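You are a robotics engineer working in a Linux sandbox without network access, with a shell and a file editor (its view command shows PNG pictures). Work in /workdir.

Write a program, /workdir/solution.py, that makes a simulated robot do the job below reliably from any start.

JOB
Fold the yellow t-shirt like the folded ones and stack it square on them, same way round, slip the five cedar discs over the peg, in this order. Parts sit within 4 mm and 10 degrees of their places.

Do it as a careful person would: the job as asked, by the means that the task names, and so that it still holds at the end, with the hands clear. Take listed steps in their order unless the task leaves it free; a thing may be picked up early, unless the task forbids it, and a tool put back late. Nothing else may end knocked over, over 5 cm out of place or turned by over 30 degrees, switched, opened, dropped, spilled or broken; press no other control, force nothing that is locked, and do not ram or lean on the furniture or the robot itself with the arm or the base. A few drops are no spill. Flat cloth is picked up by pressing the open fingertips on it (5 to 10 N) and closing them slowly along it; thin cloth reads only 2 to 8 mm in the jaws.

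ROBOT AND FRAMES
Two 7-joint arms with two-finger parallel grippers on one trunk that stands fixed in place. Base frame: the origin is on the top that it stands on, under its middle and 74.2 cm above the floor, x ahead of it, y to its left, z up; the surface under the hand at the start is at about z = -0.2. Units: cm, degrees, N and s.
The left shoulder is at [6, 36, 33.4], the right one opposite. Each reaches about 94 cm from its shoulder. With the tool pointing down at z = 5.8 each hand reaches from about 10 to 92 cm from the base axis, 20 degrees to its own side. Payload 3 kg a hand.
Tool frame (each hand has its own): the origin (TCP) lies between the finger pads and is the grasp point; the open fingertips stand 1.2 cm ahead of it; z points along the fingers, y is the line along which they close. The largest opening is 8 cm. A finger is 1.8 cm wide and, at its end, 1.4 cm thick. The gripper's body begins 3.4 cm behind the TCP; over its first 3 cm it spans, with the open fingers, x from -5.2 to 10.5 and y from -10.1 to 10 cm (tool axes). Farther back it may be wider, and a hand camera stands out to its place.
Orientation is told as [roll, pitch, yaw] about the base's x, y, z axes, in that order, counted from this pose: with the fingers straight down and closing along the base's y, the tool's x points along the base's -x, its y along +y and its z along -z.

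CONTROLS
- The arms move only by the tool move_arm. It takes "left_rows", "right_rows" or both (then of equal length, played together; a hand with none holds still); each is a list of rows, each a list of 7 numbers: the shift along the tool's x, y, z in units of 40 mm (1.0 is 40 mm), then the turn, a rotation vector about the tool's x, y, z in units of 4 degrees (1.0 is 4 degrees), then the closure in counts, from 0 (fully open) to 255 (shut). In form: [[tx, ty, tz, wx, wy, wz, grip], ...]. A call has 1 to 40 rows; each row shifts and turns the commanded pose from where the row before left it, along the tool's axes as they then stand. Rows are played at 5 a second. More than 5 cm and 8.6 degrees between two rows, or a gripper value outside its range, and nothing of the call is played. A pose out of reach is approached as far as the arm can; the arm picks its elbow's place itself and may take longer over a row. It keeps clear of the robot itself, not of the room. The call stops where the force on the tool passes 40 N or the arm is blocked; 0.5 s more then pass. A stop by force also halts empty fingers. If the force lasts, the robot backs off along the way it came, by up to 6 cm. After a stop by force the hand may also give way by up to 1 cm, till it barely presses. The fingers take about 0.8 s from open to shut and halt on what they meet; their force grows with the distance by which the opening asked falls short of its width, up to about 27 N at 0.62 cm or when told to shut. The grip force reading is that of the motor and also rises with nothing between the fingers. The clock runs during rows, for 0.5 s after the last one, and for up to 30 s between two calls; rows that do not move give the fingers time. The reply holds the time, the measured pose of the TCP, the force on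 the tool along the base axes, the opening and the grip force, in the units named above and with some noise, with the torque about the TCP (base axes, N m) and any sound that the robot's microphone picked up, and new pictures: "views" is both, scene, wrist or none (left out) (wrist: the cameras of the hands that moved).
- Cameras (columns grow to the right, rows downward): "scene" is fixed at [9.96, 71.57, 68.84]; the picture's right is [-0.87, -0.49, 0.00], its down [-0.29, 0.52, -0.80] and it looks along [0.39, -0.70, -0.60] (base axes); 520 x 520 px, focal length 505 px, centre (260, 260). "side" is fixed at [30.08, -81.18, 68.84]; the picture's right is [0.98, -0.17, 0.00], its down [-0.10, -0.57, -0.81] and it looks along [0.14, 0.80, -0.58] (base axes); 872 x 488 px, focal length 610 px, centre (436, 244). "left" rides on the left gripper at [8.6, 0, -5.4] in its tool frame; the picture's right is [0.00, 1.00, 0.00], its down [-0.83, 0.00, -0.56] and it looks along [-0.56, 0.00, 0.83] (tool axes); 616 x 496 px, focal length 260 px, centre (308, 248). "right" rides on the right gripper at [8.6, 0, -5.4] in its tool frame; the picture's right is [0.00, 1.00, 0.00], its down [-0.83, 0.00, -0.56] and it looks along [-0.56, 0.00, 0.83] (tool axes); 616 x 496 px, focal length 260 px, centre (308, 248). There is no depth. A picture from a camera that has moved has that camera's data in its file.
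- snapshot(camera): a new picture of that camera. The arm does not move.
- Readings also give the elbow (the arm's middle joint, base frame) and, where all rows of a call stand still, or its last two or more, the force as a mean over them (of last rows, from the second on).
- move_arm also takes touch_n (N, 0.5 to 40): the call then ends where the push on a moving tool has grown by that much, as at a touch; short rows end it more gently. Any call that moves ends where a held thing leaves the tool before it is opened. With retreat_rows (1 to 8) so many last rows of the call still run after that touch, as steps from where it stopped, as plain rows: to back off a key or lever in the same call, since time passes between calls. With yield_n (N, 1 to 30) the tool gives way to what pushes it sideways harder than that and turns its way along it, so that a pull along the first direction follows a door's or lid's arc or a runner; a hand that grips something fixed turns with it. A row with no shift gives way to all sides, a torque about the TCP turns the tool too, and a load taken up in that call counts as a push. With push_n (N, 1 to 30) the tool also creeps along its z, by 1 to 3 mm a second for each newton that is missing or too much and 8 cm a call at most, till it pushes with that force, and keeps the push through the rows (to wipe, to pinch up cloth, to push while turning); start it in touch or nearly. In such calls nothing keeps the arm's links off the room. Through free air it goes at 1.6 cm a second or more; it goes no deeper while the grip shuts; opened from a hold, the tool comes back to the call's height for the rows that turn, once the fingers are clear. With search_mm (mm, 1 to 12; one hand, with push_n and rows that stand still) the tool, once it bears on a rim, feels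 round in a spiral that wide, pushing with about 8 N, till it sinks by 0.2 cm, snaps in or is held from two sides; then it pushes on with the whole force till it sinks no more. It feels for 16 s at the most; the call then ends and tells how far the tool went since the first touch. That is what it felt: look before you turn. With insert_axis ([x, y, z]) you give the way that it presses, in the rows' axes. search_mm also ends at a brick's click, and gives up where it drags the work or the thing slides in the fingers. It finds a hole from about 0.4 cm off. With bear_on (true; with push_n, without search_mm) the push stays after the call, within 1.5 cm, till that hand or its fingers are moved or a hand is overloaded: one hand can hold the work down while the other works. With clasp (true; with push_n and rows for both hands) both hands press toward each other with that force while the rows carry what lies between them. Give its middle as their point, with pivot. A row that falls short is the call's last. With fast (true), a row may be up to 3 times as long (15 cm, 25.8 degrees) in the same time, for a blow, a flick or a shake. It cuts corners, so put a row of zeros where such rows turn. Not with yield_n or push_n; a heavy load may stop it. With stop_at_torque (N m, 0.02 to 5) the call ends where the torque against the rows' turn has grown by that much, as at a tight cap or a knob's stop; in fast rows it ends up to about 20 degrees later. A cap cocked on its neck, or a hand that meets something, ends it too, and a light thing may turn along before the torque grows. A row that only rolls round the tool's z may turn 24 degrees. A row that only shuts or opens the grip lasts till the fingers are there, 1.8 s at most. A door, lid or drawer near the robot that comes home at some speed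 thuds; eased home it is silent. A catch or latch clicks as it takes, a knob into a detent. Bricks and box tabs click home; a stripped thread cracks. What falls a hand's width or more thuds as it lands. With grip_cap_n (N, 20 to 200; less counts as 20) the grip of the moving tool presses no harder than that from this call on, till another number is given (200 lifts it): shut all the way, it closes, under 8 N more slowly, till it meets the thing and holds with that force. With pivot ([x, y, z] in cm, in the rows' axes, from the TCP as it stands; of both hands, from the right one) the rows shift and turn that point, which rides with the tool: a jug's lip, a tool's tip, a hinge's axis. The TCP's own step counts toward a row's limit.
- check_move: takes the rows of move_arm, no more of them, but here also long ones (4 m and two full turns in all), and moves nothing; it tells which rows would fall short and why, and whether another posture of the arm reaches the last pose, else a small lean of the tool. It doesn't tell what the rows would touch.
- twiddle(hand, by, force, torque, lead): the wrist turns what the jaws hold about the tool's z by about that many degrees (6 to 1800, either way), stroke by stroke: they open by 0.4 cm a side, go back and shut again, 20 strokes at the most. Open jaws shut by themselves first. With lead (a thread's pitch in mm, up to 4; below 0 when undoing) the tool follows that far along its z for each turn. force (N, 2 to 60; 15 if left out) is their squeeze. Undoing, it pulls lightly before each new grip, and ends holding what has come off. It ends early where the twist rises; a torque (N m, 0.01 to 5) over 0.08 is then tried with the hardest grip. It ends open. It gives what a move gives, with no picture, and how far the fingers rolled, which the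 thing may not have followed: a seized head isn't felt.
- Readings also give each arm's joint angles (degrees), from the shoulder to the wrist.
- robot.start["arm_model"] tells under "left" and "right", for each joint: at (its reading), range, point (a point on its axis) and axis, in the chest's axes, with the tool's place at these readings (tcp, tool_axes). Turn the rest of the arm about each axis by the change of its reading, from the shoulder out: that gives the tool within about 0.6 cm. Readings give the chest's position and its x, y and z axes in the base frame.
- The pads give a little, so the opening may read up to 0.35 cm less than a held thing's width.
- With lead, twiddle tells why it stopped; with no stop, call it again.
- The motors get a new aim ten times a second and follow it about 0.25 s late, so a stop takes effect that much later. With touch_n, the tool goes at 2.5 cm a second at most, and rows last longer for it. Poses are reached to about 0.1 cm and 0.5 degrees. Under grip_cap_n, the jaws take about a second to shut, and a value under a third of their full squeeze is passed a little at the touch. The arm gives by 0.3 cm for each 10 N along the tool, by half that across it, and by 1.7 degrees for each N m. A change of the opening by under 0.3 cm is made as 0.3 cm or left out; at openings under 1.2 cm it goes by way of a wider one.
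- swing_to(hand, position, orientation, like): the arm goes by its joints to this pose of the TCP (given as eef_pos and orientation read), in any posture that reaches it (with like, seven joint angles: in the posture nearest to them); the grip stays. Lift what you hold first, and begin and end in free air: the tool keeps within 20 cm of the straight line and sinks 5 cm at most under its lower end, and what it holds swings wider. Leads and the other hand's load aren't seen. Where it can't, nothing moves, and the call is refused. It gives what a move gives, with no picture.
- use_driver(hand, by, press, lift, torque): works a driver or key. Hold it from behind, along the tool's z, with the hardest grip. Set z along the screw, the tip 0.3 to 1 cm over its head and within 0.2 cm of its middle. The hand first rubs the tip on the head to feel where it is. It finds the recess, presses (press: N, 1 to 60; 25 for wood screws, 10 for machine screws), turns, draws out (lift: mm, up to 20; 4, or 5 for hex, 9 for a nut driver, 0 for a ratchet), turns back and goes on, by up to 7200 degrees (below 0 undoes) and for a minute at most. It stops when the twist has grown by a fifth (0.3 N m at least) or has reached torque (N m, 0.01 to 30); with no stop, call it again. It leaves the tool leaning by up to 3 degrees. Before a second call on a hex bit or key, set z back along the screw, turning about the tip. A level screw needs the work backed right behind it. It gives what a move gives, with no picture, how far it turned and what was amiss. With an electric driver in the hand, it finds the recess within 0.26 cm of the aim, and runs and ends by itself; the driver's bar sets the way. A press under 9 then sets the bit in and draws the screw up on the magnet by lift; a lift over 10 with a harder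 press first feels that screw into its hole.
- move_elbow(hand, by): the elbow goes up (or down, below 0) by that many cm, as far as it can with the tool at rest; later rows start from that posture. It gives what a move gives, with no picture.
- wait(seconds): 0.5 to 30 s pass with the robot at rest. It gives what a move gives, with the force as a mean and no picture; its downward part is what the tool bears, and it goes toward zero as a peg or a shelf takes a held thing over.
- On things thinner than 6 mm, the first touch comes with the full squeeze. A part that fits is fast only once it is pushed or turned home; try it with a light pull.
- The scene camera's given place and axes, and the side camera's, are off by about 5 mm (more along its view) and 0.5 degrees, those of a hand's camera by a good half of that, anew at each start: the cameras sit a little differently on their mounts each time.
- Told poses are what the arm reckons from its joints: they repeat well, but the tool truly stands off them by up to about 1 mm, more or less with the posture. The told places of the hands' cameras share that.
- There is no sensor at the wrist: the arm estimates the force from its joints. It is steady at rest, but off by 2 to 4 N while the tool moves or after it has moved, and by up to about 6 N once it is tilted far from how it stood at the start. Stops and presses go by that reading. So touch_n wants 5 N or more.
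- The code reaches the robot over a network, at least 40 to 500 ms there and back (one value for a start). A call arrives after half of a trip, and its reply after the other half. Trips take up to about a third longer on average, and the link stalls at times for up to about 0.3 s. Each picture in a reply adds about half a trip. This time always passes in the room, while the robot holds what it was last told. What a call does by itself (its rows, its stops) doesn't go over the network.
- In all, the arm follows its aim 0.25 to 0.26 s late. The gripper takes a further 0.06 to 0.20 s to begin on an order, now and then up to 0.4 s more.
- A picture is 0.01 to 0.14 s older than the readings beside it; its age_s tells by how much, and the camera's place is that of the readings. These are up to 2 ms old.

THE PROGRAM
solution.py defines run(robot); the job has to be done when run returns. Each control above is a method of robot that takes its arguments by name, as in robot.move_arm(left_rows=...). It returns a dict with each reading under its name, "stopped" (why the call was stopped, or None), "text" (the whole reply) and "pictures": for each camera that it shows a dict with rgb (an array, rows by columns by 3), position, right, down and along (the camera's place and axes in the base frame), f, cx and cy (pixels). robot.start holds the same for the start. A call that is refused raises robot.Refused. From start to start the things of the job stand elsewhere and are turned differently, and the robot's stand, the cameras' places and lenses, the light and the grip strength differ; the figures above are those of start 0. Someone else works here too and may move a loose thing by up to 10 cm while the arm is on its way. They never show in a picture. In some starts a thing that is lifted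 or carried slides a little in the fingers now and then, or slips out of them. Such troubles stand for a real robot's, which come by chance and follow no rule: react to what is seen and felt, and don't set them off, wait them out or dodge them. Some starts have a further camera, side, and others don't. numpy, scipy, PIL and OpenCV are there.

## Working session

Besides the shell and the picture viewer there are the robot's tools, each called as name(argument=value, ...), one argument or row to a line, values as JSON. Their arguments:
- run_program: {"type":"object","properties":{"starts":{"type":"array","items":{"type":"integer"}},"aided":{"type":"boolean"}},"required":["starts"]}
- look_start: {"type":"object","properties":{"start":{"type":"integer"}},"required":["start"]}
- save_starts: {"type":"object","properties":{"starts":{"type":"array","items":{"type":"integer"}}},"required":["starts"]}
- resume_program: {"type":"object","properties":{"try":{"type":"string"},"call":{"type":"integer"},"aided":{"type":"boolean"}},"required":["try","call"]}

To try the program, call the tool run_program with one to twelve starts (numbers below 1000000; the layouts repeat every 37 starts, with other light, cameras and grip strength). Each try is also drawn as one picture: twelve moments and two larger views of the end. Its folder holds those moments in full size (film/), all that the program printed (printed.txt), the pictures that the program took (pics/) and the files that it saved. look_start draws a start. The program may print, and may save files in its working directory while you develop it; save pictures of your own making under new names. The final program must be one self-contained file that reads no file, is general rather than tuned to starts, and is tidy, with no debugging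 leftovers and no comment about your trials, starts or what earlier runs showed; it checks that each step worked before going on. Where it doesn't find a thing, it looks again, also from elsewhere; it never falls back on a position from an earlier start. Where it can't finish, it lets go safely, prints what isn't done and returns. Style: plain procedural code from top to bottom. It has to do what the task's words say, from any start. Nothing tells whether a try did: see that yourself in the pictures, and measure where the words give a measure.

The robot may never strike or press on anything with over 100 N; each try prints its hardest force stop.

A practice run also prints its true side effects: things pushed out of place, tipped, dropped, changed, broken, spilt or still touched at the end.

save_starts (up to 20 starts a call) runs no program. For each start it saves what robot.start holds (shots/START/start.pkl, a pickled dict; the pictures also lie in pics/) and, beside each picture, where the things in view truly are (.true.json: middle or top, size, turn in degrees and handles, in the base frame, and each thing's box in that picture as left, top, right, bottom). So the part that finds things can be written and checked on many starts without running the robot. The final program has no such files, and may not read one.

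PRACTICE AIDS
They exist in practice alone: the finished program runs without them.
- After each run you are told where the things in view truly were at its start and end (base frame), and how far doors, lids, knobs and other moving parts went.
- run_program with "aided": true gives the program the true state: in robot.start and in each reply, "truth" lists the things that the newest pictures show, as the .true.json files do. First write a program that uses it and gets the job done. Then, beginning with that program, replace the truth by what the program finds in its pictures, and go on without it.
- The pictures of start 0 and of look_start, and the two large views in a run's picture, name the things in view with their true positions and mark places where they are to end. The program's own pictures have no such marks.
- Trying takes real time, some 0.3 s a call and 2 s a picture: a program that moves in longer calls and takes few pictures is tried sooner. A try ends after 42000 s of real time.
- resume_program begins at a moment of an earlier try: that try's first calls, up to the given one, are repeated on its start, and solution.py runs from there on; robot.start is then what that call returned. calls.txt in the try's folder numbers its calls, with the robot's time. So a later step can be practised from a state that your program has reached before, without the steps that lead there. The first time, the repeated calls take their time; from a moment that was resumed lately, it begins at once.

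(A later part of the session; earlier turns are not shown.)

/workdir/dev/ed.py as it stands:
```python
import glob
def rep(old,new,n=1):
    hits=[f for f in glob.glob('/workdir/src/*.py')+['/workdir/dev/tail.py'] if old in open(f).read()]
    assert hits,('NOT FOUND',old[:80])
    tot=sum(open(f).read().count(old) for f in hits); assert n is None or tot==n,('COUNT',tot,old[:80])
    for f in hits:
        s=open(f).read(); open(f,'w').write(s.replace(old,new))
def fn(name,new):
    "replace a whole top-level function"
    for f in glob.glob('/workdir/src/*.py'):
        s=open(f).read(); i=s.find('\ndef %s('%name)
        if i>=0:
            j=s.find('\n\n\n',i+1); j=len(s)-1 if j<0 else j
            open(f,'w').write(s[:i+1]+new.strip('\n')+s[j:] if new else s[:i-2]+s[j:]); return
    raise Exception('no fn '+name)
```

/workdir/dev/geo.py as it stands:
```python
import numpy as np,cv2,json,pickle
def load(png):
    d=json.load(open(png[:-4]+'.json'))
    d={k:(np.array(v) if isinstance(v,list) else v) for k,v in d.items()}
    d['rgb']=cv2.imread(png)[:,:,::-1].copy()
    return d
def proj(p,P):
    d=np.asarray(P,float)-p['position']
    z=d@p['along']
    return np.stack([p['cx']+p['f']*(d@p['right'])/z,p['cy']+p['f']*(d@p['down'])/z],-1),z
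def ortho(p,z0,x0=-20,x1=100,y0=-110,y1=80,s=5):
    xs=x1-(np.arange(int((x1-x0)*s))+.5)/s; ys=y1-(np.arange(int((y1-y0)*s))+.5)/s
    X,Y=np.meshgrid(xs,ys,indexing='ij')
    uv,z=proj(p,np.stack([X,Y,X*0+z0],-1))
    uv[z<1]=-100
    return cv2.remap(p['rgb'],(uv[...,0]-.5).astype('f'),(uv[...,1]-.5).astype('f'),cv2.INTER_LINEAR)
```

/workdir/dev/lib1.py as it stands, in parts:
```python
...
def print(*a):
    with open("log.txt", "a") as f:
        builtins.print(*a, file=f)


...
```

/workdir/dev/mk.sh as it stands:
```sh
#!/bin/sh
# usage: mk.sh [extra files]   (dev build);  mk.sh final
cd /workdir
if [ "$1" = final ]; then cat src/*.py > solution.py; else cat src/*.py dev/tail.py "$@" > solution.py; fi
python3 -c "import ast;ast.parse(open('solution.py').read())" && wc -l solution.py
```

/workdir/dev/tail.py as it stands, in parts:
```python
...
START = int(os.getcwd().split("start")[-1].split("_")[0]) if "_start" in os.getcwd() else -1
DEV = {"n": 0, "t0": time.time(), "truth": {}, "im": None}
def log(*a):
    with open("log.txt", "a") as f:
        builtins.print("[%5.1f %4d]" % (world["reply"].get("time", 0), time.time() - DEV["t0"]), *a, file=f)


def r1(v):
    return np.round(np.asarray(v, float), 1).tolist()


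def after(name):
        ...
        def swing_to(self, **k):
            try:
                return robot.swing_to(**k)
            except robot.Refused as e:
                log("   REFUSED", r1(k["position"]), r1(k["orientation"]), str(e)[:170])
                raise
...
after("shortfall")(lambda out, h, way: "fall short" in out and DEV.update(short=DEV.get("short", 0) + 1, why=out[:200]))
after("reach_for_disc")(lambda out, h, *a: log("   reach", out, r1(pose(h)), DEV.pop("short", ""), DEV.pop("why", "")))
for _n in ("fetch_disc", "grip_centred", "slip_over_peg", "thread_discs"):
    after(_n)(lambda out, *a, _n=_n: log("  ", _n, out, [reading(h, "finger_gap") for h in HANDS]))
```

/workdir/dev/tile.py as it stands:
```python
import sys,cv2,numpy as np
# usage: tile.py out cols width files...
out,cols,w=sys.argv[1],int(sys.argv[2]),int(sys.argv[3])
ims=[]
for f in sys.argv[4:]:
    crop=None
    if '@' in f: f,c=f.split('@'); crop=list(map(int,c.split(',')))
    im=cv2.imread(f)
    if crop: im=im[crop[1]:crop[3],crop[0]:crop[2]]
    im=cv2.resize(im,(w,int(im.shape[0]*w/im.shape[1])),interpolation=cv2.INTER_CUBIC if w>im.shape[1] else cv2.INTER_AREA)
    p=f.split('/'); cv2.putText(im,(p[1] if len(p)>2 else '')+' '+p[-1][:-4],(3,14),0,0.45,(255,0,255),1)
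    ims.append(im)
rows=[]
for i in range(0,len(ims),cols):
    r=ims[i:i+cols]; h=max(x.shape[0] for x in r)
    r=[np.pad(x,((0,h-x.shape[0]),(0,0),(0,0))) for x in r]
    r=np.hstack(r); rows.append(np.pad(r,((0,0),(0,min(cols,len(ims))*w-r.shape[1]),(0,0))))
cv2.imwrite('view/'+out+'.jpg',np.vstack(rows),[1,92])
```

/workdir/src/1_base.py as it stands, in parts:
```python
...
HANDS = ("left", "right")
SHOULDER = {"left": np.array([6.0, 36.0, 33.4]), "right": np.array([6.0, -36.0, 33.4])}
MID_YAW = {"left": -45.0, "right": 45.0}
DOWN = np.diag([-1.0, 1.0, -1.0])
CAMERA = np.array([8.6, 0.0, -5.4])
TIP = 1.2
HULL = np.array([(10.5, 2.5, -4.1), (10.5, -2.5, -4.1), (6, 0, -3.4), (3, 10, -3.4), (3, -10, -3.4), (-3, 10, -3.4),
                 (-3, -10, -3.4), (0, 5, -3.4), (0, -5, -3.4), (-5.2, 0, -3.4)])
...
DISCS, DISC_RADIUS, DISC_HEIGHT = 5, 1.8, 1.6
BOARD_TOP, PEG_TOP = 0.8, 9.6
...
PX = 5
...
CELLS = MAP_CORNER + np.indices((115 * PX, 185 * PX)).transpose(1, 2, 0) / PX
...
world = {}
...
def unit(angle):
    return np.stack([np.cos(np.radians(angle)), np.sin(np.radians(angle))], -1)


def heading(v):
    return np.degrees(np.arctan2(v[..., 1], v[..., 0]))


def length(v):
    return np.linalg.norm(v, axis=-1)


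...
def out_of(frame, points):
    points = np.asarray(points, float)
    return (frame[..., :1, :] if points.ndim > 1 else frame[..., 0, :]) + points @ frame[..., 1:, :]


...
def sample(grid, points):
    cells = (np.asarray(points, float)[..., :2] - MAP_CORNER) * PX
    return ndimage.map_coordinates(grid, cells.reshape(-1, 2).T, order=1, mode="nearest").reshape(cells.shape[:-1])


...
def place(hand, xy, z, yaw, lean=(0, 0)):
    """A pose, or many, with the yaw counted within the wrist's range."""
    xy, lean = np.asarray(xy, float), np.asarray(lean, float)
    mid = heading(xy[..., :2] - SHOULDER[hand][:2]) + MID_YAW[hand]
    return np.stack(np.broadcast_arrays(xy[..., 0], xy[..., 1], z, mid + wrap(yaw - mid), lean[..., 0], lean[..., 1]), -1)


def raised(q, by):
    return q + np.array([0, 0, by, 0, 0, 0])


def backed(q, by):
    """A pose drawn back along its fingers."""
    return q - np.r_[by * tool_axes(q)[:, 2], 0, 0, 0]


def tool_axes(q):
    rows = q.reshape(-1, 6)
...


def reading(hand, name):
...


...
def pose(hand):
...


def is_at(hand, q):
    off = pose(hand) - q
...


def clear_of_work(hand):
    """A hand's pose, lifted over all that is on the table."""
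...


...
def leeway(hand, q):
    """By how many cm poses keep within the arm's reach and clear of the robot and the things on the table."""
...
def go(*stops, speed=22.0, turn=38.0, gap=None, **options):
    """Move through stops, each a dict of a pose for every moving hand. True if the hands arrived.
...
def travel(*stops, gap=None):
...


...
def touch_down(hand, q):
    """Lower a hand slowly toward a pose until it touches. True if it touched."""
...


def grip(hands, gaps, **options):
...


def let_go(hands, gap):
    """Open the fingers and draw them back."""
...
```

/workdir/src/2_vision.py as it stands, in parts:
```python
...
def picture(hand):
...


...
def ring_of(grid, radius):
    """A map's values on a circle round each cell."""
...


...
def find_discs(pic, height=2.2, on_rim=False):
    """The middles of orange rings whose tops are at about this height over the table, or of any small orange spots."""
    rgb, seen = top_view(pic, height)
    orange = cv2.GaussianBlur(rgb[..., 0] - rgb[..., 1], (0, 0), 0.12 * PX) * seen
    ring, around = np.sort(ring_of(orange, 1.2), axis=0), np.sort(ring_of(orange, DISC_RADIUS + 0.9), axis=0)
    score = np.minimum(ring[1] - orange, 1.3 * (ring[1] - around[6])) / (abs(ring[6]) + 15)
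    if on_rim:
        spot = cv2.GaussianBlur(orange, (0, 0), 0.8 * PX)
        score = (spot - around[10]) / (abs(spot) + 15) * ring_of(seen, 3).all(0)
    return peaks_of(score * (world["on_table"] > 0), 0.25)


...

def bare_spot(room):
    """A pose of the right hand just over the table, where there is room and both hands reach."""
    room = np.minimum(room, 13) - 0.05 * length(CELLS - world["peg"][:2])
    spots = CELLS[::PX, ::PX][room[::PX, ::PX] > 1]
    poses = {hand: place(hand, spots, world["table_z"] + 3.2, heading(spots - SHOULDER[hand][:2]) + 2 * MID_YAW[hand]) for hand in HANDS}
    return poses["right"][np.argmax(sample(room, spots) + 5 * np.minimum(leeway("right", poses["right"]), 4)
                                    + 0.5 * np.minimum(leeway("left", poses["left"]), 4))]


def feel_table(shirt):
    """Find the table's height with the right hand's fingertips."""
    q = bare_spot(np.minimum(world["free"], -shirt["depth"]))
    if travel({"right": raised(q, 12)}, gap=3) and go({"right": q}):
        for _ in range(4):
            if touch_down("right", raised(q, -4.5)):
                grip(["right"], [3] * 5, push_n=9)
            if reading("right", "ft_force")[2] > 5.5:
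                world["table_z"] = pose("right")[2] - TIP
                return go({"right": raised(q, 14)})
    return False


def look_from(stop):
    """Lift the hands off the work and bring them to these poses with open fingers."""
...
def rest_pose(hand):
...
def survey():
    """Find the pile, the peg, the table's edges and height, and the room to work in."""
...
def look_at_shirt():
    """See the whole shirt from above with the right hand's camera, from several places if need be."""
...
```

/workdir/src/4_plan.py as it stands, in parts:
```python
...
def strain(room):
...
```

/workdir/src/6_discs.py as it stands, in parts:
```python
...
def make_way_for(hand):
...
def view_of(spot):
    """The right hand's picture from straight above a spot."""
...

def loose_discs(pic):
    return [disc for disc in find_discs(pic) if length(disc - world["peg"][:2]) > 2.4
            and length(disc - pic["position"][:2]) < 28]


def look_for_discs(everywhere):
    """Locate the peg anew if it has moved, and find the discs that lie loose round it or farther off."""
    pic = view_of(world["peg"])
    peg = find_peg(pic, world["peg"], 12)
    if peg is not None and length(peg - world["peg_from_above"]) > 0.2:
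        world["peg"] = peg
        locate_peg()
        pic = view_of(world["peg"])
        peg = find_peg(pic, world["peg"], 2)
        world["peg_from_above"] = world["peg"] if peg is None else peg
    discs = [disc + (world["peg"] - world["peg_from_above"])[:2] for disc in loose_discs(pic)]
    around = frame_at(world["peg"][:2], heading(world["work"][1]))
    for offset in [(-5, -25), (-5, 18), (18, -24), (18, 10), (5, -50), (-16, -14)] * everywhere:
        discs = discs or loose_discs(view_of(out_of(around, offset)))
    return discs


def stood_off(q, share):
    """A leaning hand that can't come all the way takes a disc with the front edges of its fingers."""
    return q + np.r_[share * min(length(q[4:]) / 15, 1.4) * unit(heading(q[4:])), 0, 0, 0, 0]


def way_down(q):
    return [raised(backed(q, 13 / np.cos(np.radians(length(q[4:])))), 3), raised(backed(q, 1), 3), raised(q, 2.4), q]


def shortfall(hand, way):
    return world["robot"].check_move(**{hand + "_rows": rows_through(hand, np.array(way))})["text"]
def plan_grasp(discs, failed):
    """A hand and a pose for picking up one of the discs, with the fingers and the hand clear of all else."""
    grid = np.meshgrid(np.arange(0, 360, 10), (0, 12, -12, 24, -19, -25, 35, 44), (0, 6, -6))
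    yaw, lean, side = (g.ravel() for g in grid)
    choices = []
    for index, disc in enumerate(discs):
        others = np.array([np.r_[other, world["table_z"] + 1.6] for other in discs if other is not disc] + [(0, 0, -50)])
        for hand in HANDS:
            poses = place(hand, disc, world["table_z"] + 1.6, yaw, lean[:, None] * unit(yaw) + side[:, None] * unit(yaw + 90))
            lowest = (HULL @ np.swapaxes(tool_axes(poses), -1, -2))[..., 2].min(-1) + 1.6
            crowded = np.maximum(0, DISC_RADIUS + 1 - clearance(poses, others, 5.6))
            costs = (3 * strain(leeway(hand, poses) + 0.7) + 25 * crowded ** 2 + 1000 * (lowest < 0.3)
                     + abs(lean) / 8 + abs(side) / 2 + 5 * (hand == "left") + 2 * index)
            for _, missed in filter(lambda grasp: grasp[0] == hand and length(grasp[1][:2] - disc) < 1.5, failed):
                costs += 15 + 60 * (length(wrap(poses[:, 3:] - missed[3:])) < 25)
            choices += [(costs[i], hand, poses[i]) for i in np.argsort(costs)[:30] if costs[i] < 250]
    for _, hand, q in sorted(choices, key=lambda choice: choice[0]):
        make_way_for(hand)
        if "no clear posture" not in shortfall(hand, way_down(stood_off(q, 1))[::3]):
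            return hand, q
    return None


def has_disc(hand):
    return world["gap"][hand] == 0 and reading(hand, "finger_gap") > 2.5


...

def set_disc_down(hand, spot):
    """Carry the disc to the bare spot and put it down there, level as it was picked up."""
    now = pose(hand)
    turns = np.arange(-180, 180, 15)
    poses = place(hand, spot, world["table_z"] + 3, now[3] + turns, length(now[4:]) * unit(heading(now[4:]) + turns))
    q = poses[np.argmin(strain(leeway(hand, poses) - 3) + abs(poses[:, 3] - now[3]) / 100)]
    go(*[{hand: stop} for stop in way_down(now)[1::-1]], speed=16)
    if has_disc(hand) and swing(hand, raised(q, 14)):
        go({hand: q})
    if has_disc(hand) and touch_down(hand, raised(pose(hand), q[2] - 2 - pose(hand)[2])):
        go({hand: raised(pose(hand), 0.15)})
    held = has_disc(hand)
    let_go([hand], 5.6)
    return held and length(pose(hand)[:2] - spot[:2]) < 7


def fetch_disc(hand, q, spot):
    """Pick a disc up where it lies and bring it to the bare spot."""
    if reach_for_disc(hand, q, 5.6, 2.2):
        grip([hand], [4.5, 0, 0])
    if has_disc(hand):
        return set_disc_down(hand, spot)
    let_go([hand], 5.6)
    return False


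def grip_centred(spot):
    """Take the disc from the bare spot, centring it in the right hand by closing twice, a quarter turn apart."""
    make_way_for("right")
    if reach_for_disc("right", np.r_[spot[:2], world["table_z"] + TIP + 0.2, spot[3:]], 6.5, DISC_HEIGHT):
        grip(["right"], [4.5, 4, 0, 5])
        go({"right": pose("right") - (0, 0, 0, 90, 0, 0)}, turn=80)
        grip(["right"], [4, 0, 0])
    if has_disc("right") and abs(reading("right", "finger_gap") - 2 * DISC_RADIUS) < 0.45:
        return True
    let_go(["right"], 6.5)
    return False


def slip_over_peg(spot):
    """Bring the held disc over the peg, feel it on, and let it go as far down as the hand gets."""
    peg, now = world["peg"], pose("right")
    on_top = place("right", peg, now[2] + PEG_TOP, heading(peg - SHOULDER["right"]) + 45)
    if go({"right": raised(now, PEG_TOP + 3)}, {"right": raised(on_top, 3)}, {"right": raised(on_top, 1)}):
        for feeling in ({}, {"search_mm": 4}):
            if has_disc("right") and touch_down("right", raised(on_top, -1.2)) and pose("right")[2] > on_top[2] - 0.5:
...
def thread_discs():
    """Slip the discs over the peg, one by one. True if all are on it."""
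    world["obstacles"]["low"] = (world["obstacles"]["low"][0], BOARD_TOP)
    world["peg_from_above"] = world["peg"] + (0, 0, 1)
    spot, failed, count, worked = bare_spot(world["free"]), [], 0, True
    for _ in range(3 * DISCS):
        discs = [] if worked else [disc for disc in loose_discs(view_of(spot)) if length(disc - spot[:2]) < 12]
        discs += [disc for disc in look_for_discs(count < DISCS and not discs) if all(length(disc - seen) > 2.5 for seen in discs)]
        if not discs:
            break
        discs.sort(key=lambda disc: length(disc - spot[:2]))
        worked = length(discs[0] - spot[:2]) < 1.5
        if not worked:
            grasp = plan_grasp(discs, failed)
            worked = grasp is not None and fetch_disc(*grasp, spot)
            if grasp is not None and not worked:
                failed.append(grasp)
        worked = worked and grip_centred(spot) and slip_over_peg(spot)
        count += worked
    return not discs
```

```bash
cd /workdir && cat > /tmp/e.py <<'E'
import sys; sys.path.insert(0,'/workdir/dev')
from ed import *
rep('score = (spot - around[10]) / (abs(spot) + 15) * ring_of(seen, 3).all(0)','score = 1.25 * (spot - around[10]) / (abs(spot) + 15) * ring_of(seen, 3).all(0)')
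fn('swing','''
def swing_straight(hand, q):
    robot, sign = world["robot"], np.sign(MID_YAW[hand])
    azimuth = heading(backed(q, 20)[:3] - SHOULDER[hand])
    try:
        world["reply"] = robot.swing_to(
            hand=hand, position=q[:3].tolist(),
            orientation=Rotation.from_matrix(tool_axes(q) @ DOWN).as_euler("xyz", degrees=True).tolist(),
            like=[float(sign * azimuth), 15, 0, 110, 0, 55, float(sign * (azimuth - q[3]))])
    except robot.Refused:
        return False
    return is_at(hand, q)


def swing(hand, q):
    """Lift a hand and bring it to a pose by the arm's joints, so that the elbow ends upright. True if it arrived.

    Where the direct way is barred, the hand is turned farther out, where it has more room."""
    if not is_at(hand, clear_of_work(hand)):
        go({hand: clear_of_work(hand)})
    if swing_straight(hand, q):
        return True
    roomy = place(hand, (44, 0.7 * SHOULDER[hand][1]), 30, q[3], q[4:])
    go({hand: np.r_[0.75 * pose(hand)[:3] + 0.25 * roomy[:3], pose(hand)[3:]]})
    return swing_straight(hand, roomy) and (swing_straight(hand, q) or go({hand: q}, speed=15))
''')
fn('bare_spot','''
def bare_spot(room):
    """A pose of the right hand just over the table, where there is room and both hands reach."""
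    room = np.minimum(room, 13) - 0.05 * length(CELLS - world["peg"][:2])
    spots = CELLS[::PX, ::PX][((room > 1) & (CELLS[..., 1] < world["peg"][1]))[::PX, ::PX]]
    poses = {hand: place(hand, spots, world["table_z"] + 3.2, heading(spots - SHOULDER[hand][:2]) + 2 * MID_YAW[hand]) for hand in HANDS}
    return poses["right"][np.argmax(sample(room, spots) + 5 * np.minimum(leeway("right", poses["right"]), 4)
                                    + 0.5 * np.minimum(leeway("left", poses["left"]), 4))]
''')
rep('''    if travel({"right": raised(q, 12)}, gap=3) and go({"right": q}):''','''    look_from({"left": rest_pose("left"), "right": raised(q, 14)})
    if go({"right": q}, gap=3):''')
fn('loose_discs','''
def loose_discs(pic, on_rim):
    for spots in {False, on_rim}:
        discs = [disc for disc in find_discs(pic, 2.2, spots) if length(disc - world["peg"][:2]) > 2.4
                 and length(disc - pic["position"][:2]) < 28 and sample(world["obstacles"]["pile"][0], disc) < -1]
        if discs:
            break
    return discs
''')
rep('for spots in {False, on_rim}:','for spots in [False, True] if on_rim else [False]:')
rep('for disc in loose_discs(pic)]','for disc in loose_discs(pic, everywhere)]')
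rep('''    for offset in [(-5, -25), (-5, 18), (18, -24), (18, 10), (5, -50), (-16, -14)] * everywhere:
        discs = discs or loose_discs(view_of(out_of(around, offset)))''','''    for offset in [(-5, -25), (-5, 18), (18, -24), (18, 10), (5, -50), (-16, -14)]:
        if everywhere and not discs:
            discs = loose_discs(view_of(out_of(around, offset)), True)''')
rep('loose_discs(view_of(spot))','loose_discs(view_of(spot), True)')
rep('costs = (3 * strain(leeway(hand, poses) + 0.7) + 25','costs = (3 * strain(leeway(hand, poses) + 0.5) + 25')
fn('stood_off','''
def stood_off(q, by):
    """A pose shifted the way that the hand leans."""
    return q + np.r_[by * min(length(q[4:]) / 20, 1) * unit(heading(q[4:])), 0, 0, 0, 0]
''')
rep('way_down(stood_off(q, 1))[::3]','way_down(stood_off(q, 1.2))[::3]')
fn('has_disc','''
def has_disc(hand, width=2 * DISC_RADIUS):
    return world["gap"][hand] == 0 and reading(hand, "finger_gap") > 0.85 * width
''')
fn('reach_for_disc','''
def come_over_disc(hand, q, top):
    """Come over a disc and look once more. Gives the pose put right, or None if the disc is no longer there."""
    grip([hand], [8])
    if swing(hand, way_down(q)[0]):
        pic = picture(hand)
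        for disc in find_discs(pic, top) + find_discs(pic, top - 0.6, True):
            if length(disc - q[:2]) < 2.4:
                return np.r_[disc, q[2:]]
    return None


def lower_to_disc(hand, q, opening):
    """Lower the fingers until they touch or are at the pose. Gives the fingertips' height over the table."""
    if go(*[{hand: stop} for stop in way_down(q)[:-1]], speed=12, gap=opening) and touch_down(hand, q):
        go({hand: raised(pose(hand), 0.1)})
    return pose(hand)[2] - TIP - world["table_z"]
''')
fn('set_disc_down','''
def set_disc_down(hand, spot):
    """Carry the disc to the bare spot and put it down there as it was picked up; one held by its faces is tipped over."""
    now, on_rim = pose(hand), not has_disc(hand)
    turns, lean = np.arange(-180, 180, 15), 33 * unit(now[3] + 90) if on_rim else now[4:]
    poses = place(hand, spot, world["table_z"] + 3.2, now[3] + turns, length(lean) * unit(heading(lean) + turns))
    q = poses[np.argmin(strain(leeway(hand, poses) - 3) + abs(poses[:, 3] - now[3]) / 100)]
    go(*[{hand: stop} for stop in way_down(now)[1::-1]], speed=16)
    if has_disc(hand, DISC_HEIGHT) and swing(hand, raised(q, 14)):
        go({hand: q}, speed=16)
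    if has_disc(hand) and touch_down(hand, raised(pose(hand), q[2] - 2.2 - pose(hand)[2])):
        go({hand: raised(pose(hand), 0.15)})
    held = has_disc(hand)
    let_go([hand], 3.4 if on_rim else 5.6)
    return held and length(pose(hand)[:2] - spot[:2]) < 7
''')
fn('fetch_disc','''
def fetch_disc(hand, q, spot):
    """Pick a disc up and bring it to the bare spot. One that the fingers can't get round is only drawn out."""
    q = come_over_disc(hand, q, 2.2)
    for short in [] if q is None else np.arange(0, 1.7, 0.2):
        if "fall short" in shortfall(hand, way_down(stood_off(q, short))):
            continue
        if short < 0.3 and lower_to_disc(hand, stood_off(q, short), 5.6) < 1.8:
            grip([hand], [4.5, 0, 0])
            if has_disc(hand, DISC_HEIGHT):
                return set_disc_down(hand, spot)
        if short > 0.3 and 1.2 < lower_to_disc(hand, raised(stood_off(q, short), 0.8), 0) < 3.2:
            grip([hand], [0] * 3, push_n=5)
            go({hand: stood_off(pose(hand), 3)}, speed=1.5, push_n=5)
        let_go([hand], 5.6 * (short < 0.3))
        break
    return False
''')
fn('grip_centred','''
def grip_centred(spot):
    """Take the disc from the bare spot, centring it in the right hand by closing twice, a quarter turn apart."""
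    make_way_for("right")
    q = come_over_disc("right", np.r_[spot[:2], world["table_z"] + TIP + 0.2, spot[3:]], DISC_HEIGHT)
    if q is None:
        return False
    if lower_to_disc("right", q, 6.5) < 0.6:
        grip(["right"], [4.5, 4, 0, 5])
        go({"right": pose("right") - (0, 0, 0, 90, 0, 0)}, turn=80)
        grip(["right"], [4, 0, 0])
    if has_disc("right"):
        return True
    if has_disc("right", DISC_HEIGHT):
        set_disc_down("right", spot)
    else:
        let_go(["right"], 6.5)
    return False
''')
rep('''after("reach_for_disc")(lambda out, h, *a: log("   reach", out,''','''after("lower_to_disc")(lambda out, h, *a: log("   lower %.2f" % out, a[1],''')
E
python3 /tmp/e.py && cat > dev/r4.py <<'E'


def run(robot):
    world.update(robot=robot, reply=robot.start, gap=dict.fromkeys(HANDS, 8), table_z=0.0, obstacles={})
    if not survey():
        return print("no survey")
    shirt = look_at_shirt()
    world["free"] = np.minimum(world["free"], -shirt["depth"])
    world["obstacles"]["heap"] = (shirt["depth"], 9)
    world["obstacles"]["low"] = (world["obstacles"]["low"][0], BOARD_TOP)
    world["peg_from_above"] = world["peg"] + (0, 0, 1)
    spot = bare_spot(world["free"])
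    for _ in range(3):
        discs = sorted(look_for_discs(False), key=lambda d: min(length(d - SHOULDER[h][:2]) for h in HANDS))
        g = plan_grasp(discs, [(h, np.r_[d, 0, 0, 90, 90]) for d in discs[1:] for h in HANDS] * 12)
        if g and fetch_disc(*g, spot):
            break
    if START == 11:
        # stand the disc on its rim
        make_way_for("right")
        yaw = 30
        q = come_over_disc("right", place("right", spot, world["table_z"] + 1.6, yaw, -25 * unit(yaw)), 1.6)
        lower_to_disc("right", stood_off(q, 0.4), 5.6)
        grip(["right"], [4.5, 0, 0])
        go({"right": raised(pose("right"), 6)})
        q = place("right", spot, world["table_z"] + 3.6, yaw, 58 * unit(yaw))
        swing("right", raised(q, 14)); go({"right": raised(q, 1)}); touch_down("right", raised(q, -0.9))
        let_go(["right"], 5)
        for _ in range(2):
            d = [d for d in find_discs(view_of(spot), 2.2, True) if length(d - spot[:2]) < 12]
            log("RIM", r1(d), [t["centre"] for t in DEV["things"] if t["name"] == "cedar disc"])
            if d and fetch_disc(*plan_grasp(d, []), spot):
                break
E
dev/mk.sh dev/r4.py
```

```text
1436 solution.py
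```

run_program(
  starts=[26,11,32],
  aided=true,
)

```text
start 26: the program ran to its end; ended at 158 s after 121 calls; force stops 0; side effects: none; picture: runs/020_start26/film.png
truly, at the start (base frame, cm): yellow t-shirt middle [39.7, -41.2, 2.4], its own corners (two of the hem, then the upper outer ends) [[36.3, -40.8, 0.2], [38.3, -42.5, -0.5], [40.8, -51.6, -0.6], [41.9, -31.1, -0.5]], the middle of its top edge [44.3, -41.7, -0.5], 21% lying open; cedar disc middle [17.2, -3.9, 0.7], turned -125.0 degrees; cedar disc middle [16.4, 4.8, 0.9], turned 115.0 degrees; cedar disc middle [16.5, 12.6, 0.9], turned 81.0 degrees; cedar disc middle [13.8, 19.8, 0.7], turned -130.0 degrees; cedar disc middle [15.6, 27.7, 0.8], turned -63.0 degrees; folded green t-shirt middle [44.5, 13.2, 3.3], turned 82.0 degrees; folded blue t-shirt middle [44.7, 14.0, 1.1], turned 80.0 degrees; washing board middle [40.6, 14.3, 4.1], turned 81.0 degrees; orange towel middle [55.5, 39.1, 1.8], its own corners [[57.1, 47.0, -0.2], [45.6, 38.8, 0.8], [63.7, 32.7, -0.4], [53.2, 45.6, 4.7]], 24% lying open
truly, at the end (base frame, cm): yellow t-shirt middle [39.7, -41.2, 2.4], its own corners (two of the hem, then the upper outer ends) [[36.3, -40.8, 0.2], [38.3, -42.5, -0.5], [40.8, -51.6, -0.6], [41.9, -31.1, -0.5]], the middle of its top edge [44.3, -41.7, -0.5], 21% lying open; cedar disc middle [17.2, -3.9, 0.7], turned -125.0 degrees; cedar disc middle [16.4, 4.8, 0.9], turned 115.0 degrees; cedar disc middle [30.6, -9.8, 0.1], turned 80.0 degrees; cedar disc middle [13.7, 19.8, 0.6], turned -130.0 degrees; cedar disc middle [14.9, 27.7, 0.6], turned -58.0 degrees; washing board middle [40.6, 14.3, 4.1], turned 81.0 degrees; folded green t-shirt middle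 [44.5, 13.2, 3.3], turned 82.0 degrees; cedar board middle [16.5, 12.6, -0.3], turned 81.0 degrees; folded blue t-shirt middle [44.7, 14.0, 1.1], turned 80.0 degrees

start 11: the program ran to its end; ended at 152 s after 99 calls; force stops 0; side effects: none; picture: runs/020_start11/film.png
truly, at the start (base frame, cm): yellow t-shirt middle [52.2, -36.6, 2.3], its own corners (two of the hem, then the upper outer ends) [[48.9, -37.3, 0.1], [51.4, -38.3, -0.6], [57.0, -45.8, -0.7], [50.7, -26.3, -0.6]], the middle of its top edge [56.8, -35.4, -0.6], 21% lying open; cedar disc middle [18.4, -3.3, 0.7], turned 55.0 degrees; cedar disc middle [17.7, 6.6, 0.8], turned 100.0 degrees; cedar disc middle [16.6, 13.2, 0.8], turned 100.0 degrees; cedar disc middle [15.4, 19.7, 0.8], turned 100.0 degrees; cedar disc middle [14.3, 26.2, 0.8], turned 100.0 degrees; folded green t-shirt middle [42.9, 22.8, 3.1], turned 101.0 degrees; folded blue t-shirt middle [42.8, 23.6, 1.0], turned 98.0 degrees; washing board middle [38.8, 22.6, 4.0], turned 100.0 degrees; orange towel middle [44.9, 50.9, 1.7], its own corners [[43.9, 58.9, -0.3], [35.6, 47.4, 0.7], [54.7, 47.5, -0.5], [40.6, 56.3, 4.6]], 24% lying open
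truly, at the end (base frame, cm): yellow t-shirt middle [52.2, -36.6, 2.3], its own corners (two of the hem, then the upper outer ends) [[48.9, -37.3, 0.1], [51.4, -38.3, -0.6], [57.0, -45.8, -0.7], [50.7, -26.3, -0.6]], the middle of its top edge [56.8, -35.4, -0.6], 21% lying open; cedar disc middle [18.4, -3.3, 0.7], turned 56.0 degrees; cedar disc middle [17.7, 6.7, 0.8], turned 100.0 degrees; cedar disc middle [16.5, 13.2, 0.8], turned 100.0 degrees; cedar disc middle [15.4, 19.7, 0.8], turned 100.0 degrees; cedar disc middle [30.8, -3.5, 0.0], turned 103.0 degrees; cedar board middle [16.5, 13.2, -0.4], turned 100.0 degrees; washing board middle [38.8, 22.6, 4.0], turned 100.0 degrees; folded green t-shirt middle [42.9, 22.8, 3.1], turned 101.0 degrees; folded blue t-shirt middle [42.8, 23.6, 1.0], turned 98.0 degrees

start 32: the program ran to its end; ended at 161 s after 107 calls; force stops 0; side effects: none; picture: runs/020_start32/film.png
truly, at the start (base frame, cm): yellow t-shirt middle [40.0, -60.7, 2.7], its own corners (two of the hem, then the upper outer ends) [[37.2, -62.5, 0.5], [39.8, -62.6, -0.2], [47.5, -68.0, -0.2], [35.4, -51.4, -0.1]], the middle of its top edge [44.0, -58.2, -0.1], 22% lying open; cedar disc middle [10.7, -24.1, 1.1], turned -82.0 degrees; cedar disc middle [14.1, -12.5, 1.3], turned 179.0 degrees; cedar disc middle [12.9, -7.4, 1.3], turned 88.0 degrees; cedar disc middle [10.0, -0.1, 1.1], turned 32.0 degrees; cedar disc middle [11.8, 7.4, 1.3], turned -178.0 degrees; folded green t-shirt middle [40.7, -3.6, 3.6], turned 89.0 degrees; folded blue t-shirt middle [40.8, -2.7, 1.5], turned 86.0 degrees; washing board middle [36.6, -2.9, 4.5], turned 88.0 degrees
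truly, at the end (base frame, cm): yellow t-shirt middle [40.0, -60.7, 2.7], its own corners (two of the hem, then the upper outer ends) [[37.2, -62.5, 0.5], [39.8, -62.6, -0.2], [47.5, -68.0, -0.2], [35.4, -51.4, -0.1]], the middle of its top edge [44.0, -58.2, -0.1], 22% lying open; cedar disc middle [11.0, -25.6, 0.5], turned -78.0 degrees; cedar disc middle [15.3, -11.3, 1.3], turned 178.0 degrees; cedar disc middle [14.3, -6.1, 1.3], turned 89.0 degrees; cedar disc middle [10.2, 0.6, 0.9], turned 46.0 degrees; cedar disc middle [12.9, 8.7, 1.3], turned -177.0 degrees; cedar board middle [14.3, -6.1, 0.1], turned 89.0 degrees; washing board middle [35.8, -1.5, 4.5], turned 83.0 degrees; folded green t-shirt middle [39.9, -2.5, 3.6], turned 85.0 degrees; folded blue t-shirt middle [40.1, -1.4, 1.5], turned 82.0 degrees
```

```bash
cd /workdir && for s in 26 32 11; do echo == $s; awk '/locate_peg/{n++} n>=1' runs/020_start$s/log.txt | grep -v "find_peg\|locate_peg" | sed 's/ [a-z]* hand would fall short.*//' | cut -c1-150 | head -27; done
```

```text
== 26
[ 61.5   56]    discs [[16.1, 13.1], [16.1, 5.2], [13.4, 20.3], [17.1, -3.4], [15.1, 28.3]] err [0.6, 0.5, 0.6, 0.5, 0.8]
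[ 61.5   57] plan_grasp ('right', [15.4, 27.9, 1.0, 170.0, 23.6, -10.3], -0.4) 1
[ 69.0   63]    discs [[16.8, 12.4], [14.3, 19.6]] err [0.4, 0.5]
[ 69.0   63]    discs [[15.7, 27.5], [14.2, 19.7], [16.7, 12.2]] err [0.2, 0.4, 0.4]
[ 76.0   70]    touch True z 4.05 [16.38, 27.2] [-0.1, 2.3, -1.1] 0.0
[ 77.2   73]    lower 2.96 0 [16.3, 27.3, 3.5, 169.9, 23.4, -10.0] 3
[ 88.0   92]    fetch_disc False [8.0, 0.0]
[ 96.4  100]    discs [[16.2, 13.1], [16.1, 5.2], [17.2, -3.4], [14.5, 28.3], [13.4, 20.3]] err [0.6, 0.6, 0.5, 0.7, 0.6]
[114.9  138] plan_grasp ('right', [16.5, 12.6, 1.0, 150.0, -0.0, 0.0], 2.1) 53
[131.9  145]    discs [[16.6, 12.2], [17.6, -4.2], [16.6, 4.5], [13.9, 19.2], [15.1, 26.9], [24.8, 6.6]] err [0.4, 0.5, 0.4, 0.6, 0.8, 8.6]
[131.9  145]    discs [[15.0, 27.1], [13.8, 19.3], [17.1, -4.0], [16.6, 4.3], [16.4, 12.3]] err [0.6, 0.6, 0.1, 0.5, 0.3]
[139.1  152]    touch True z 1.99 [16.61, 12.27] [-0.7, 1.6, 1.1] 5.6
[140.2  156]    lower 0.87 5.6 [16.6, 12.2, 1.4, 150.3, 0.1, 0.0]  
[153.5  177]    touch True z 1.29 [30.95, -9.96] [-0.4, 0.5, 0.2] 3.52
[157.6  182]    fetch_disc True [8.0, 5.63]
== 32
[ 42.6   43]    discs [[13.9, -12.1], [11.8, 7.7], [12.7, -7.1], [10.4, -23.7], [9.7, 0.3]] err [0.4, 0.3, 0.4, 0.5, 0.5]
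[ 47.6   47] plan_grasp ('left', [10.7, -23.9, 1.3, -140.0, 15.3, 20.7], -0.3) 1
[ 56.5   55]    discs [[13.6, -12.1], [10.1, -23.9]] err [0.6, 0.6]
[ 56.5   55]    discs [[9.9, -23.7]] err [0.9]
[ 61.2   60]    touch True z 4.17 [10.58, -23.43] [1.7, 0.4, 0.6] 0.0
[ 62.0   61]    lower 3.06 0 [10.6, -23.4, 4.0, -140.0, 15.3, 20.4] 3
[ 63.0   63]    remark: ["left hand short: row 2 (row 2: the arm would meet the robot's body; short by 0.0 cm and 0.0 degrees)"] [0.0, 7.99] [[58, 39,
[ 67.8   70]    fetch_disc False [0.0, 7.99]
[ 95.8   98]    discs [[13.9, -12.1], [11.8, 7.6], [12.7, -7.1], [11.3, -24.6], [9.6, 0.3]] err [0.4, 0.3, 0.3, 1.0, 0.5]
[101.7  103] plan_grasp ('left', [11.5, -24.9, 1.3, -150.0, 18.7, 17.7], -0.5) 1
[108.8  109]    discs [[13.7, -12.0], [11.3, -24.9]] err [0.7, 0.7]
[108.8  109]    discs [[13.4, -12.3], [10.9, -25.0], [-8.2, -75.5]] err [0.8, 0.8, 53.6]
[115.2  116]    touch True z 2.89 [12.21, -24.01] [0.8, 4.3, 7.9] 0.0
[116.0  117]    lower 1.79 0 [12.2, -24.0, 2.7, -150.2, 18.8, 17.7] 6
[122.1  133]    fetch_disc False [0.0, 7.99]
[134.6  144]    discs [[12.4, 8.4], [13.6, -6.3], [14.8, -11.3], [10.0, 0.6], [11.1, -24.7]] err [0.2, 0.4, 0.5, 0.4, 0.9]
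[140.4  149] plan_grasp ('left', [11.4, -25.0, 1.3, -150.0, 18.7, 17.7], -0.7) 1
[147.9  156]    discs [[14.6, -11.2], [11.1, -24.9]] err [0.7, 0.7]
[147.9  156]    discs [[10.7, -24.8], [-8.3, -75.7]] err [0.9, 53.7]
[154.4  163]    touch True z 2.85 [12.14, -23.94] [0.7, -1.0, 1.6] 0.0
[155.2  164]    lower 1.77 0 [12.2, -24.0, 2.7, -150.1, 18.6, 17.6] 7
[161.1  179]    fetch_disc False [0.0, 7.99]
== 11
[ 47.2   47]    discs [[17.3, 6.9], [14.0, 26.2], [16.2, 13.3], [15.1, 19.8], [18.1, -3.0]] err [0.5, 0.3, 0.4, 0.3, 0.4]
[ 47.2   48] plan_grasp ('right', [14.4, 26.2, 0.9, 170.0, 24.6, -4.3], -1.1)  
[ 52.9   53]    discs [[16.8, 13.5], [14.6, 26.1], [15.7, 19.8], [17.8, 7.4]] err [0.4, 0.3, 0.4, 0.8]
[ 52.9   53]    discs [[14.5, 26.1], [15.6, 19.7], [16.6, 13.3]] err [0.2, 0.2, 0.1]
[ 55.5   56]    remark: ["right hand short: row 7 (row 7: the arm would meet the robot's body; short by 0.9 cm and 0.0 degrees)"] [8.0, 0.0] [[60, 41,
[ 58.6   60]    touch True z 3.87 [15.49, 25.88] [-0.1, 0.4, 1.9] 0.0
[ 59.3   62]    lower 2.74 0 [15.5, 25.9, 3.2, 169.9, 24.5, -4.3] 4
[ 65.0   76]    fetch_disc False [8.0, 0.0]
[ 71.9   83]    discs [[17.3, 6.9], [14.8, 26.4], [16.2, 13.4], [15.1, 19.8], [18.1, -3.0]] err [0.5, 0.3, 0.3, 0.3, 0.5]
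[ 71.9   83] plan_grasp ('right', [15.3, 26.4, 0.9, 170.0, 24.6, -4.3], -0.3)  
[ 77.7   88]    discs [[15.4, 26.3], [16.8, 13.5], [15.7, 19.8], [17.9, 7.3]] err [0.4, 0.5, 0.4, 0.6]
[ 77.7   88]    discs [[15.4, 26.2], [15.6, 19.8], [16.5, 13.3]] err [0.3, 0.2, 0.1]
[ 83.0   95]    touch True z 2.27 [15.7, 26.23] [0.1, 0.1, 2.0] 5.6
[ 83.8   97]    lower 1.17 5.6 [15.7, 26.2, 1.6, 170.0, 24.4, -4.4] 1
[ 93.7  114]    touch True z 1.55 [31.02, -4.0] [-0.1, 0.6, 0.1] 3.46
[ 96.6  117]    fetch_disc True [8.0, 5.65]
[105.1  125]    discs [[30.0, -3.9], [18.7, -3.2], [17.8, 7.1]] err [0.4, 0.3, 0.4]
[105.1  126]    discs [[30.1, -4.0], [17.7, 7.3], [65.0, -11.3], [30.1, 45.1]] err [0.3, 0.6, 35.4, 29.4]
[112.4  132]    touch False z 1.64 [29.5, -4.13] [0.3, 0.8, 2.2] 5.6
[112.4  132]    lower 0.44 5.6 [29.5, -4.1, 0.9, 30.1, -21.8, -12.6]  
[124.5  141]    touch False z 2.76 [31.0, -4.04] [0.6, 1.2, 1.8] 0.0
[130.7  147]    discs [[35.3, 3.0], [18.1, -3.1], [16.3, 13.1], [17.4, 6.4], [15.1, 19.4]] err [0.7, 0.3, 0.2, 0.4, 0.4]
[130.7  147] RIM [[35.3, 3.0]] [[18.4, -3.3, 0.7], [17.7, 6.7, 0.8], [16.5, 13.2, 0.8], [15.4, 19.7, 0.8], [36.0, 3.0, 0.0]]
[130.7  147] plan_grasp ('right', [35.3, 3.0, 0.9, 110.0, -0.0, 0.0], 6.6)  
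[134.5  151]    discs [[19.1, -3.5], [36.1, 2.5], [18.1, 6.4]] err [0.7, 0.5, 0.6]
[134.5  151]    discs [[18.7, -3.3], [36.2, 2.8], [17.9, 6.4], [17.8, 31.9]] err [0.3, 0.3, 0.3, 12.5]
[140.0  155]    touch False z 1.63 [36.09, 2.5] [-0.9, -1.0, 0.9] 5.58
```

```bash
cd /workdir && python3 - <<'E'
import sys,glob,pickle,numpy as np,cv2
sys.path.insert(0,'/workdir/dev')
import geo
exec(''.join(open(f).read() for f in sorted(glob.glob('/workdir/src/*.py'))))
best=[]
for s in range(37):
    st=pickle.load(open('shots/%d/start.pkl'%s,'rb'))
    for cam in ('scene','side'):
        if cam not in st['pictures']: continue
        p={k:np.array(v) for k,v in st['pictures'][cam].items()}
        for h in HANDS:
            A=Rotation.from_euler('xyz',st[h+'_orientation'],degrees=True).as_matrix()@DOWN; P=np.array(st[h+'_eef_pos'])
            c=P+A@CAMERA; uv,z=geo.proj(p,np.array([c,P,P+A@(14,0,-12)]))
            H,W=p['rgb'].shape[:2]
            if (uv>10).all() and (uv[:,0]<W-10).all() and (uv[:,1]<H-10).all():
                d=(c-p['position']); d/=np.linalg.norm(d)
                best.append((abs(d@A[:,1])-z[0]/400,s,cam,h,p,A,P))
best.sort(key=lambda b:-b[0]); T=[]
for b,s,cam,h,p,A,P in best[:3]:
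    im=cv2.resize(p['rgb'][...,::-1],None,fx=3,fy=3)
    def L(pts,c): cv2.polylines(im,[np.int32(geo.proj(p,P+np.array(pts,float)@A.T)[0]*3)],False,c,1)
    for x in (-5.2,0,5,10.5,13): L([(x,0,-3.4),(x,0,-15)],(0,0,255))
    for z in (-3.4,-6.4,-10,-15): L([(-5.2,0,z),(13,0,z)],(0,200,0))
    c=geo.proj(p,P+A@(4,0,-7))[0]*3
    T.append(cv2.getRectSubPix(im,(560,520),tuple(map(float,c))))
cv2.imwrite('view/a.jpg',np.hstack(T))
E
```

```text
(no output)
```

View /workdir/view/a.jpg

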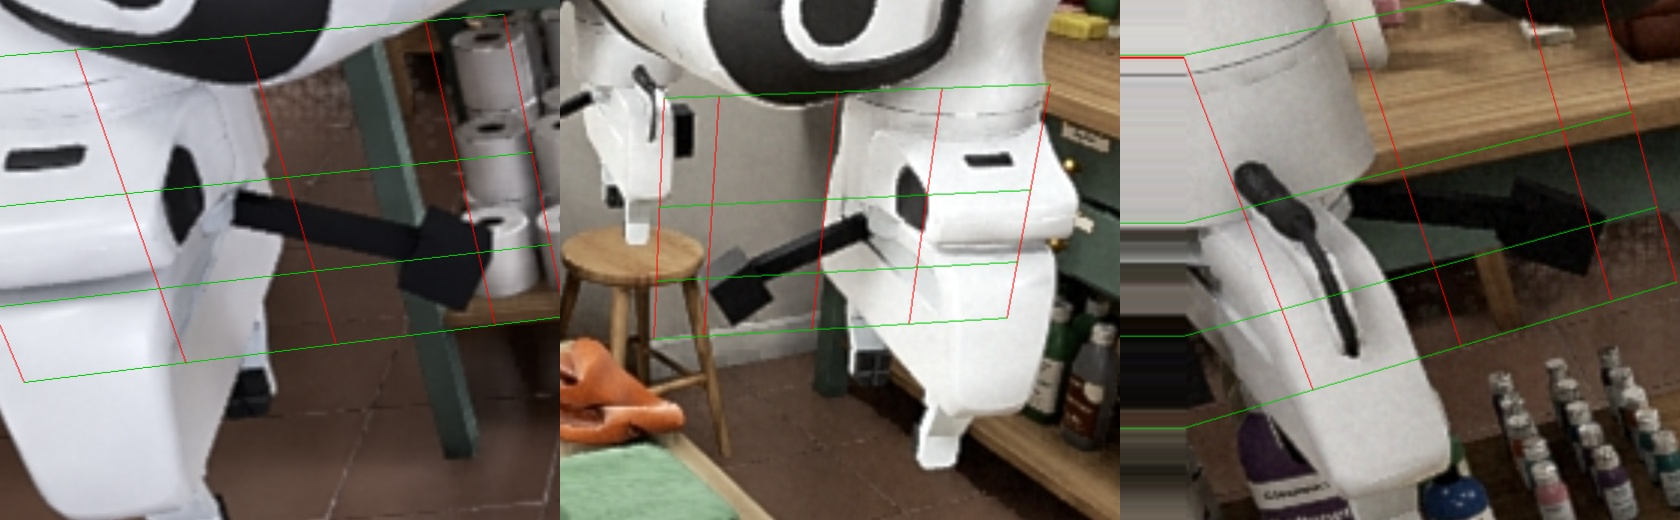

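```bash
cd /workdir && cat > /tmp/e.py <<'E'
import sys; sys.path.insert(0,'/workdir/dev')
from ed import *
rep('(10.5, 2.5, -4.1), (10.5, -2.5, -4.1)','(10.3, 2.3, -4.4), (10.3, -2.3, -4.4)')
rep('''    grid = np.meshgrid(np.arange(0, 360, 10), (0, 12, -12, 24, -19, -25, 35, 44), (0, 6, -6))
    yaw, lean, side = (g.ravel() for g in grid)
''','''    yaw, lean = (g.ravel() for g in np.meshgrid(np.arange(0, 360, 6), (0, 12, -12, 24, -19, -24, -28, 35, 44)))
''')
rep('lean[:, None] * unit(yaw) + side[:, None] * unit(yaw + 90))','lean[:, None] * unit(yaw))')
rep('abs(lean) / 8 + abs(side) / 2','abs(lean) / 8')
rep('way_down(stood_off(q, 1.2))[::3]','way_down(stood_off(q, 1.3))[::3]')
fn('fetch_disc','''
def fetch_disc(hand, q, spot):
    """Pick a disc up and bring it to the bare spot. Close to the robot, the fingers take it with their front edges."""
    q = come_over_disc(hand, q, 2.2)
    for short in [] if q is None else np.arange(0, 1.7, 0.15):
        if "fall short" not in shortfall(hand, way_down(stood_off(q, short))):
            if lower_to_disc(hand, stood_off(q, short), 5.6) < 1.8:
                grip([hand], [4.5, 0, 0])
            if has_disc(hand, DISC_HEIGHT):
                return set_disc_down(hand, spot)
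            let_go([hand], 5.6)
            break
    return False
''')
fn('way_down','''
def way_down(q):
    """Stops from high over a disc down to it: along the fingers, and more steeply at the end."""
    return [raised(backed(q, 13 / np.cos(np.radians(length(q[4:])))), 2.5), raised(backed(q, 1.2), 1.4), q]
''')
rep('way_down(stood_off(q, 1.3))[::3]','way_down(stood_off(q, 1.3))[::2]')
E
python3 /tmp/e.py && sed -i 's/yaw, 58 \* unit(yaw))/yaw, 66 * unit(yaw))/; s/world\["table_z"\] + 3.6, yaw/world["table_z"] + 3.4, yaw/' dev/r4.py && dev/mk.sh dev/r4.py; python3 dev/tile.py a 3 520 $(ls runs/020_start11/film/*.png | sed -n '9,11p')
```

```text
1432 solution.py
```

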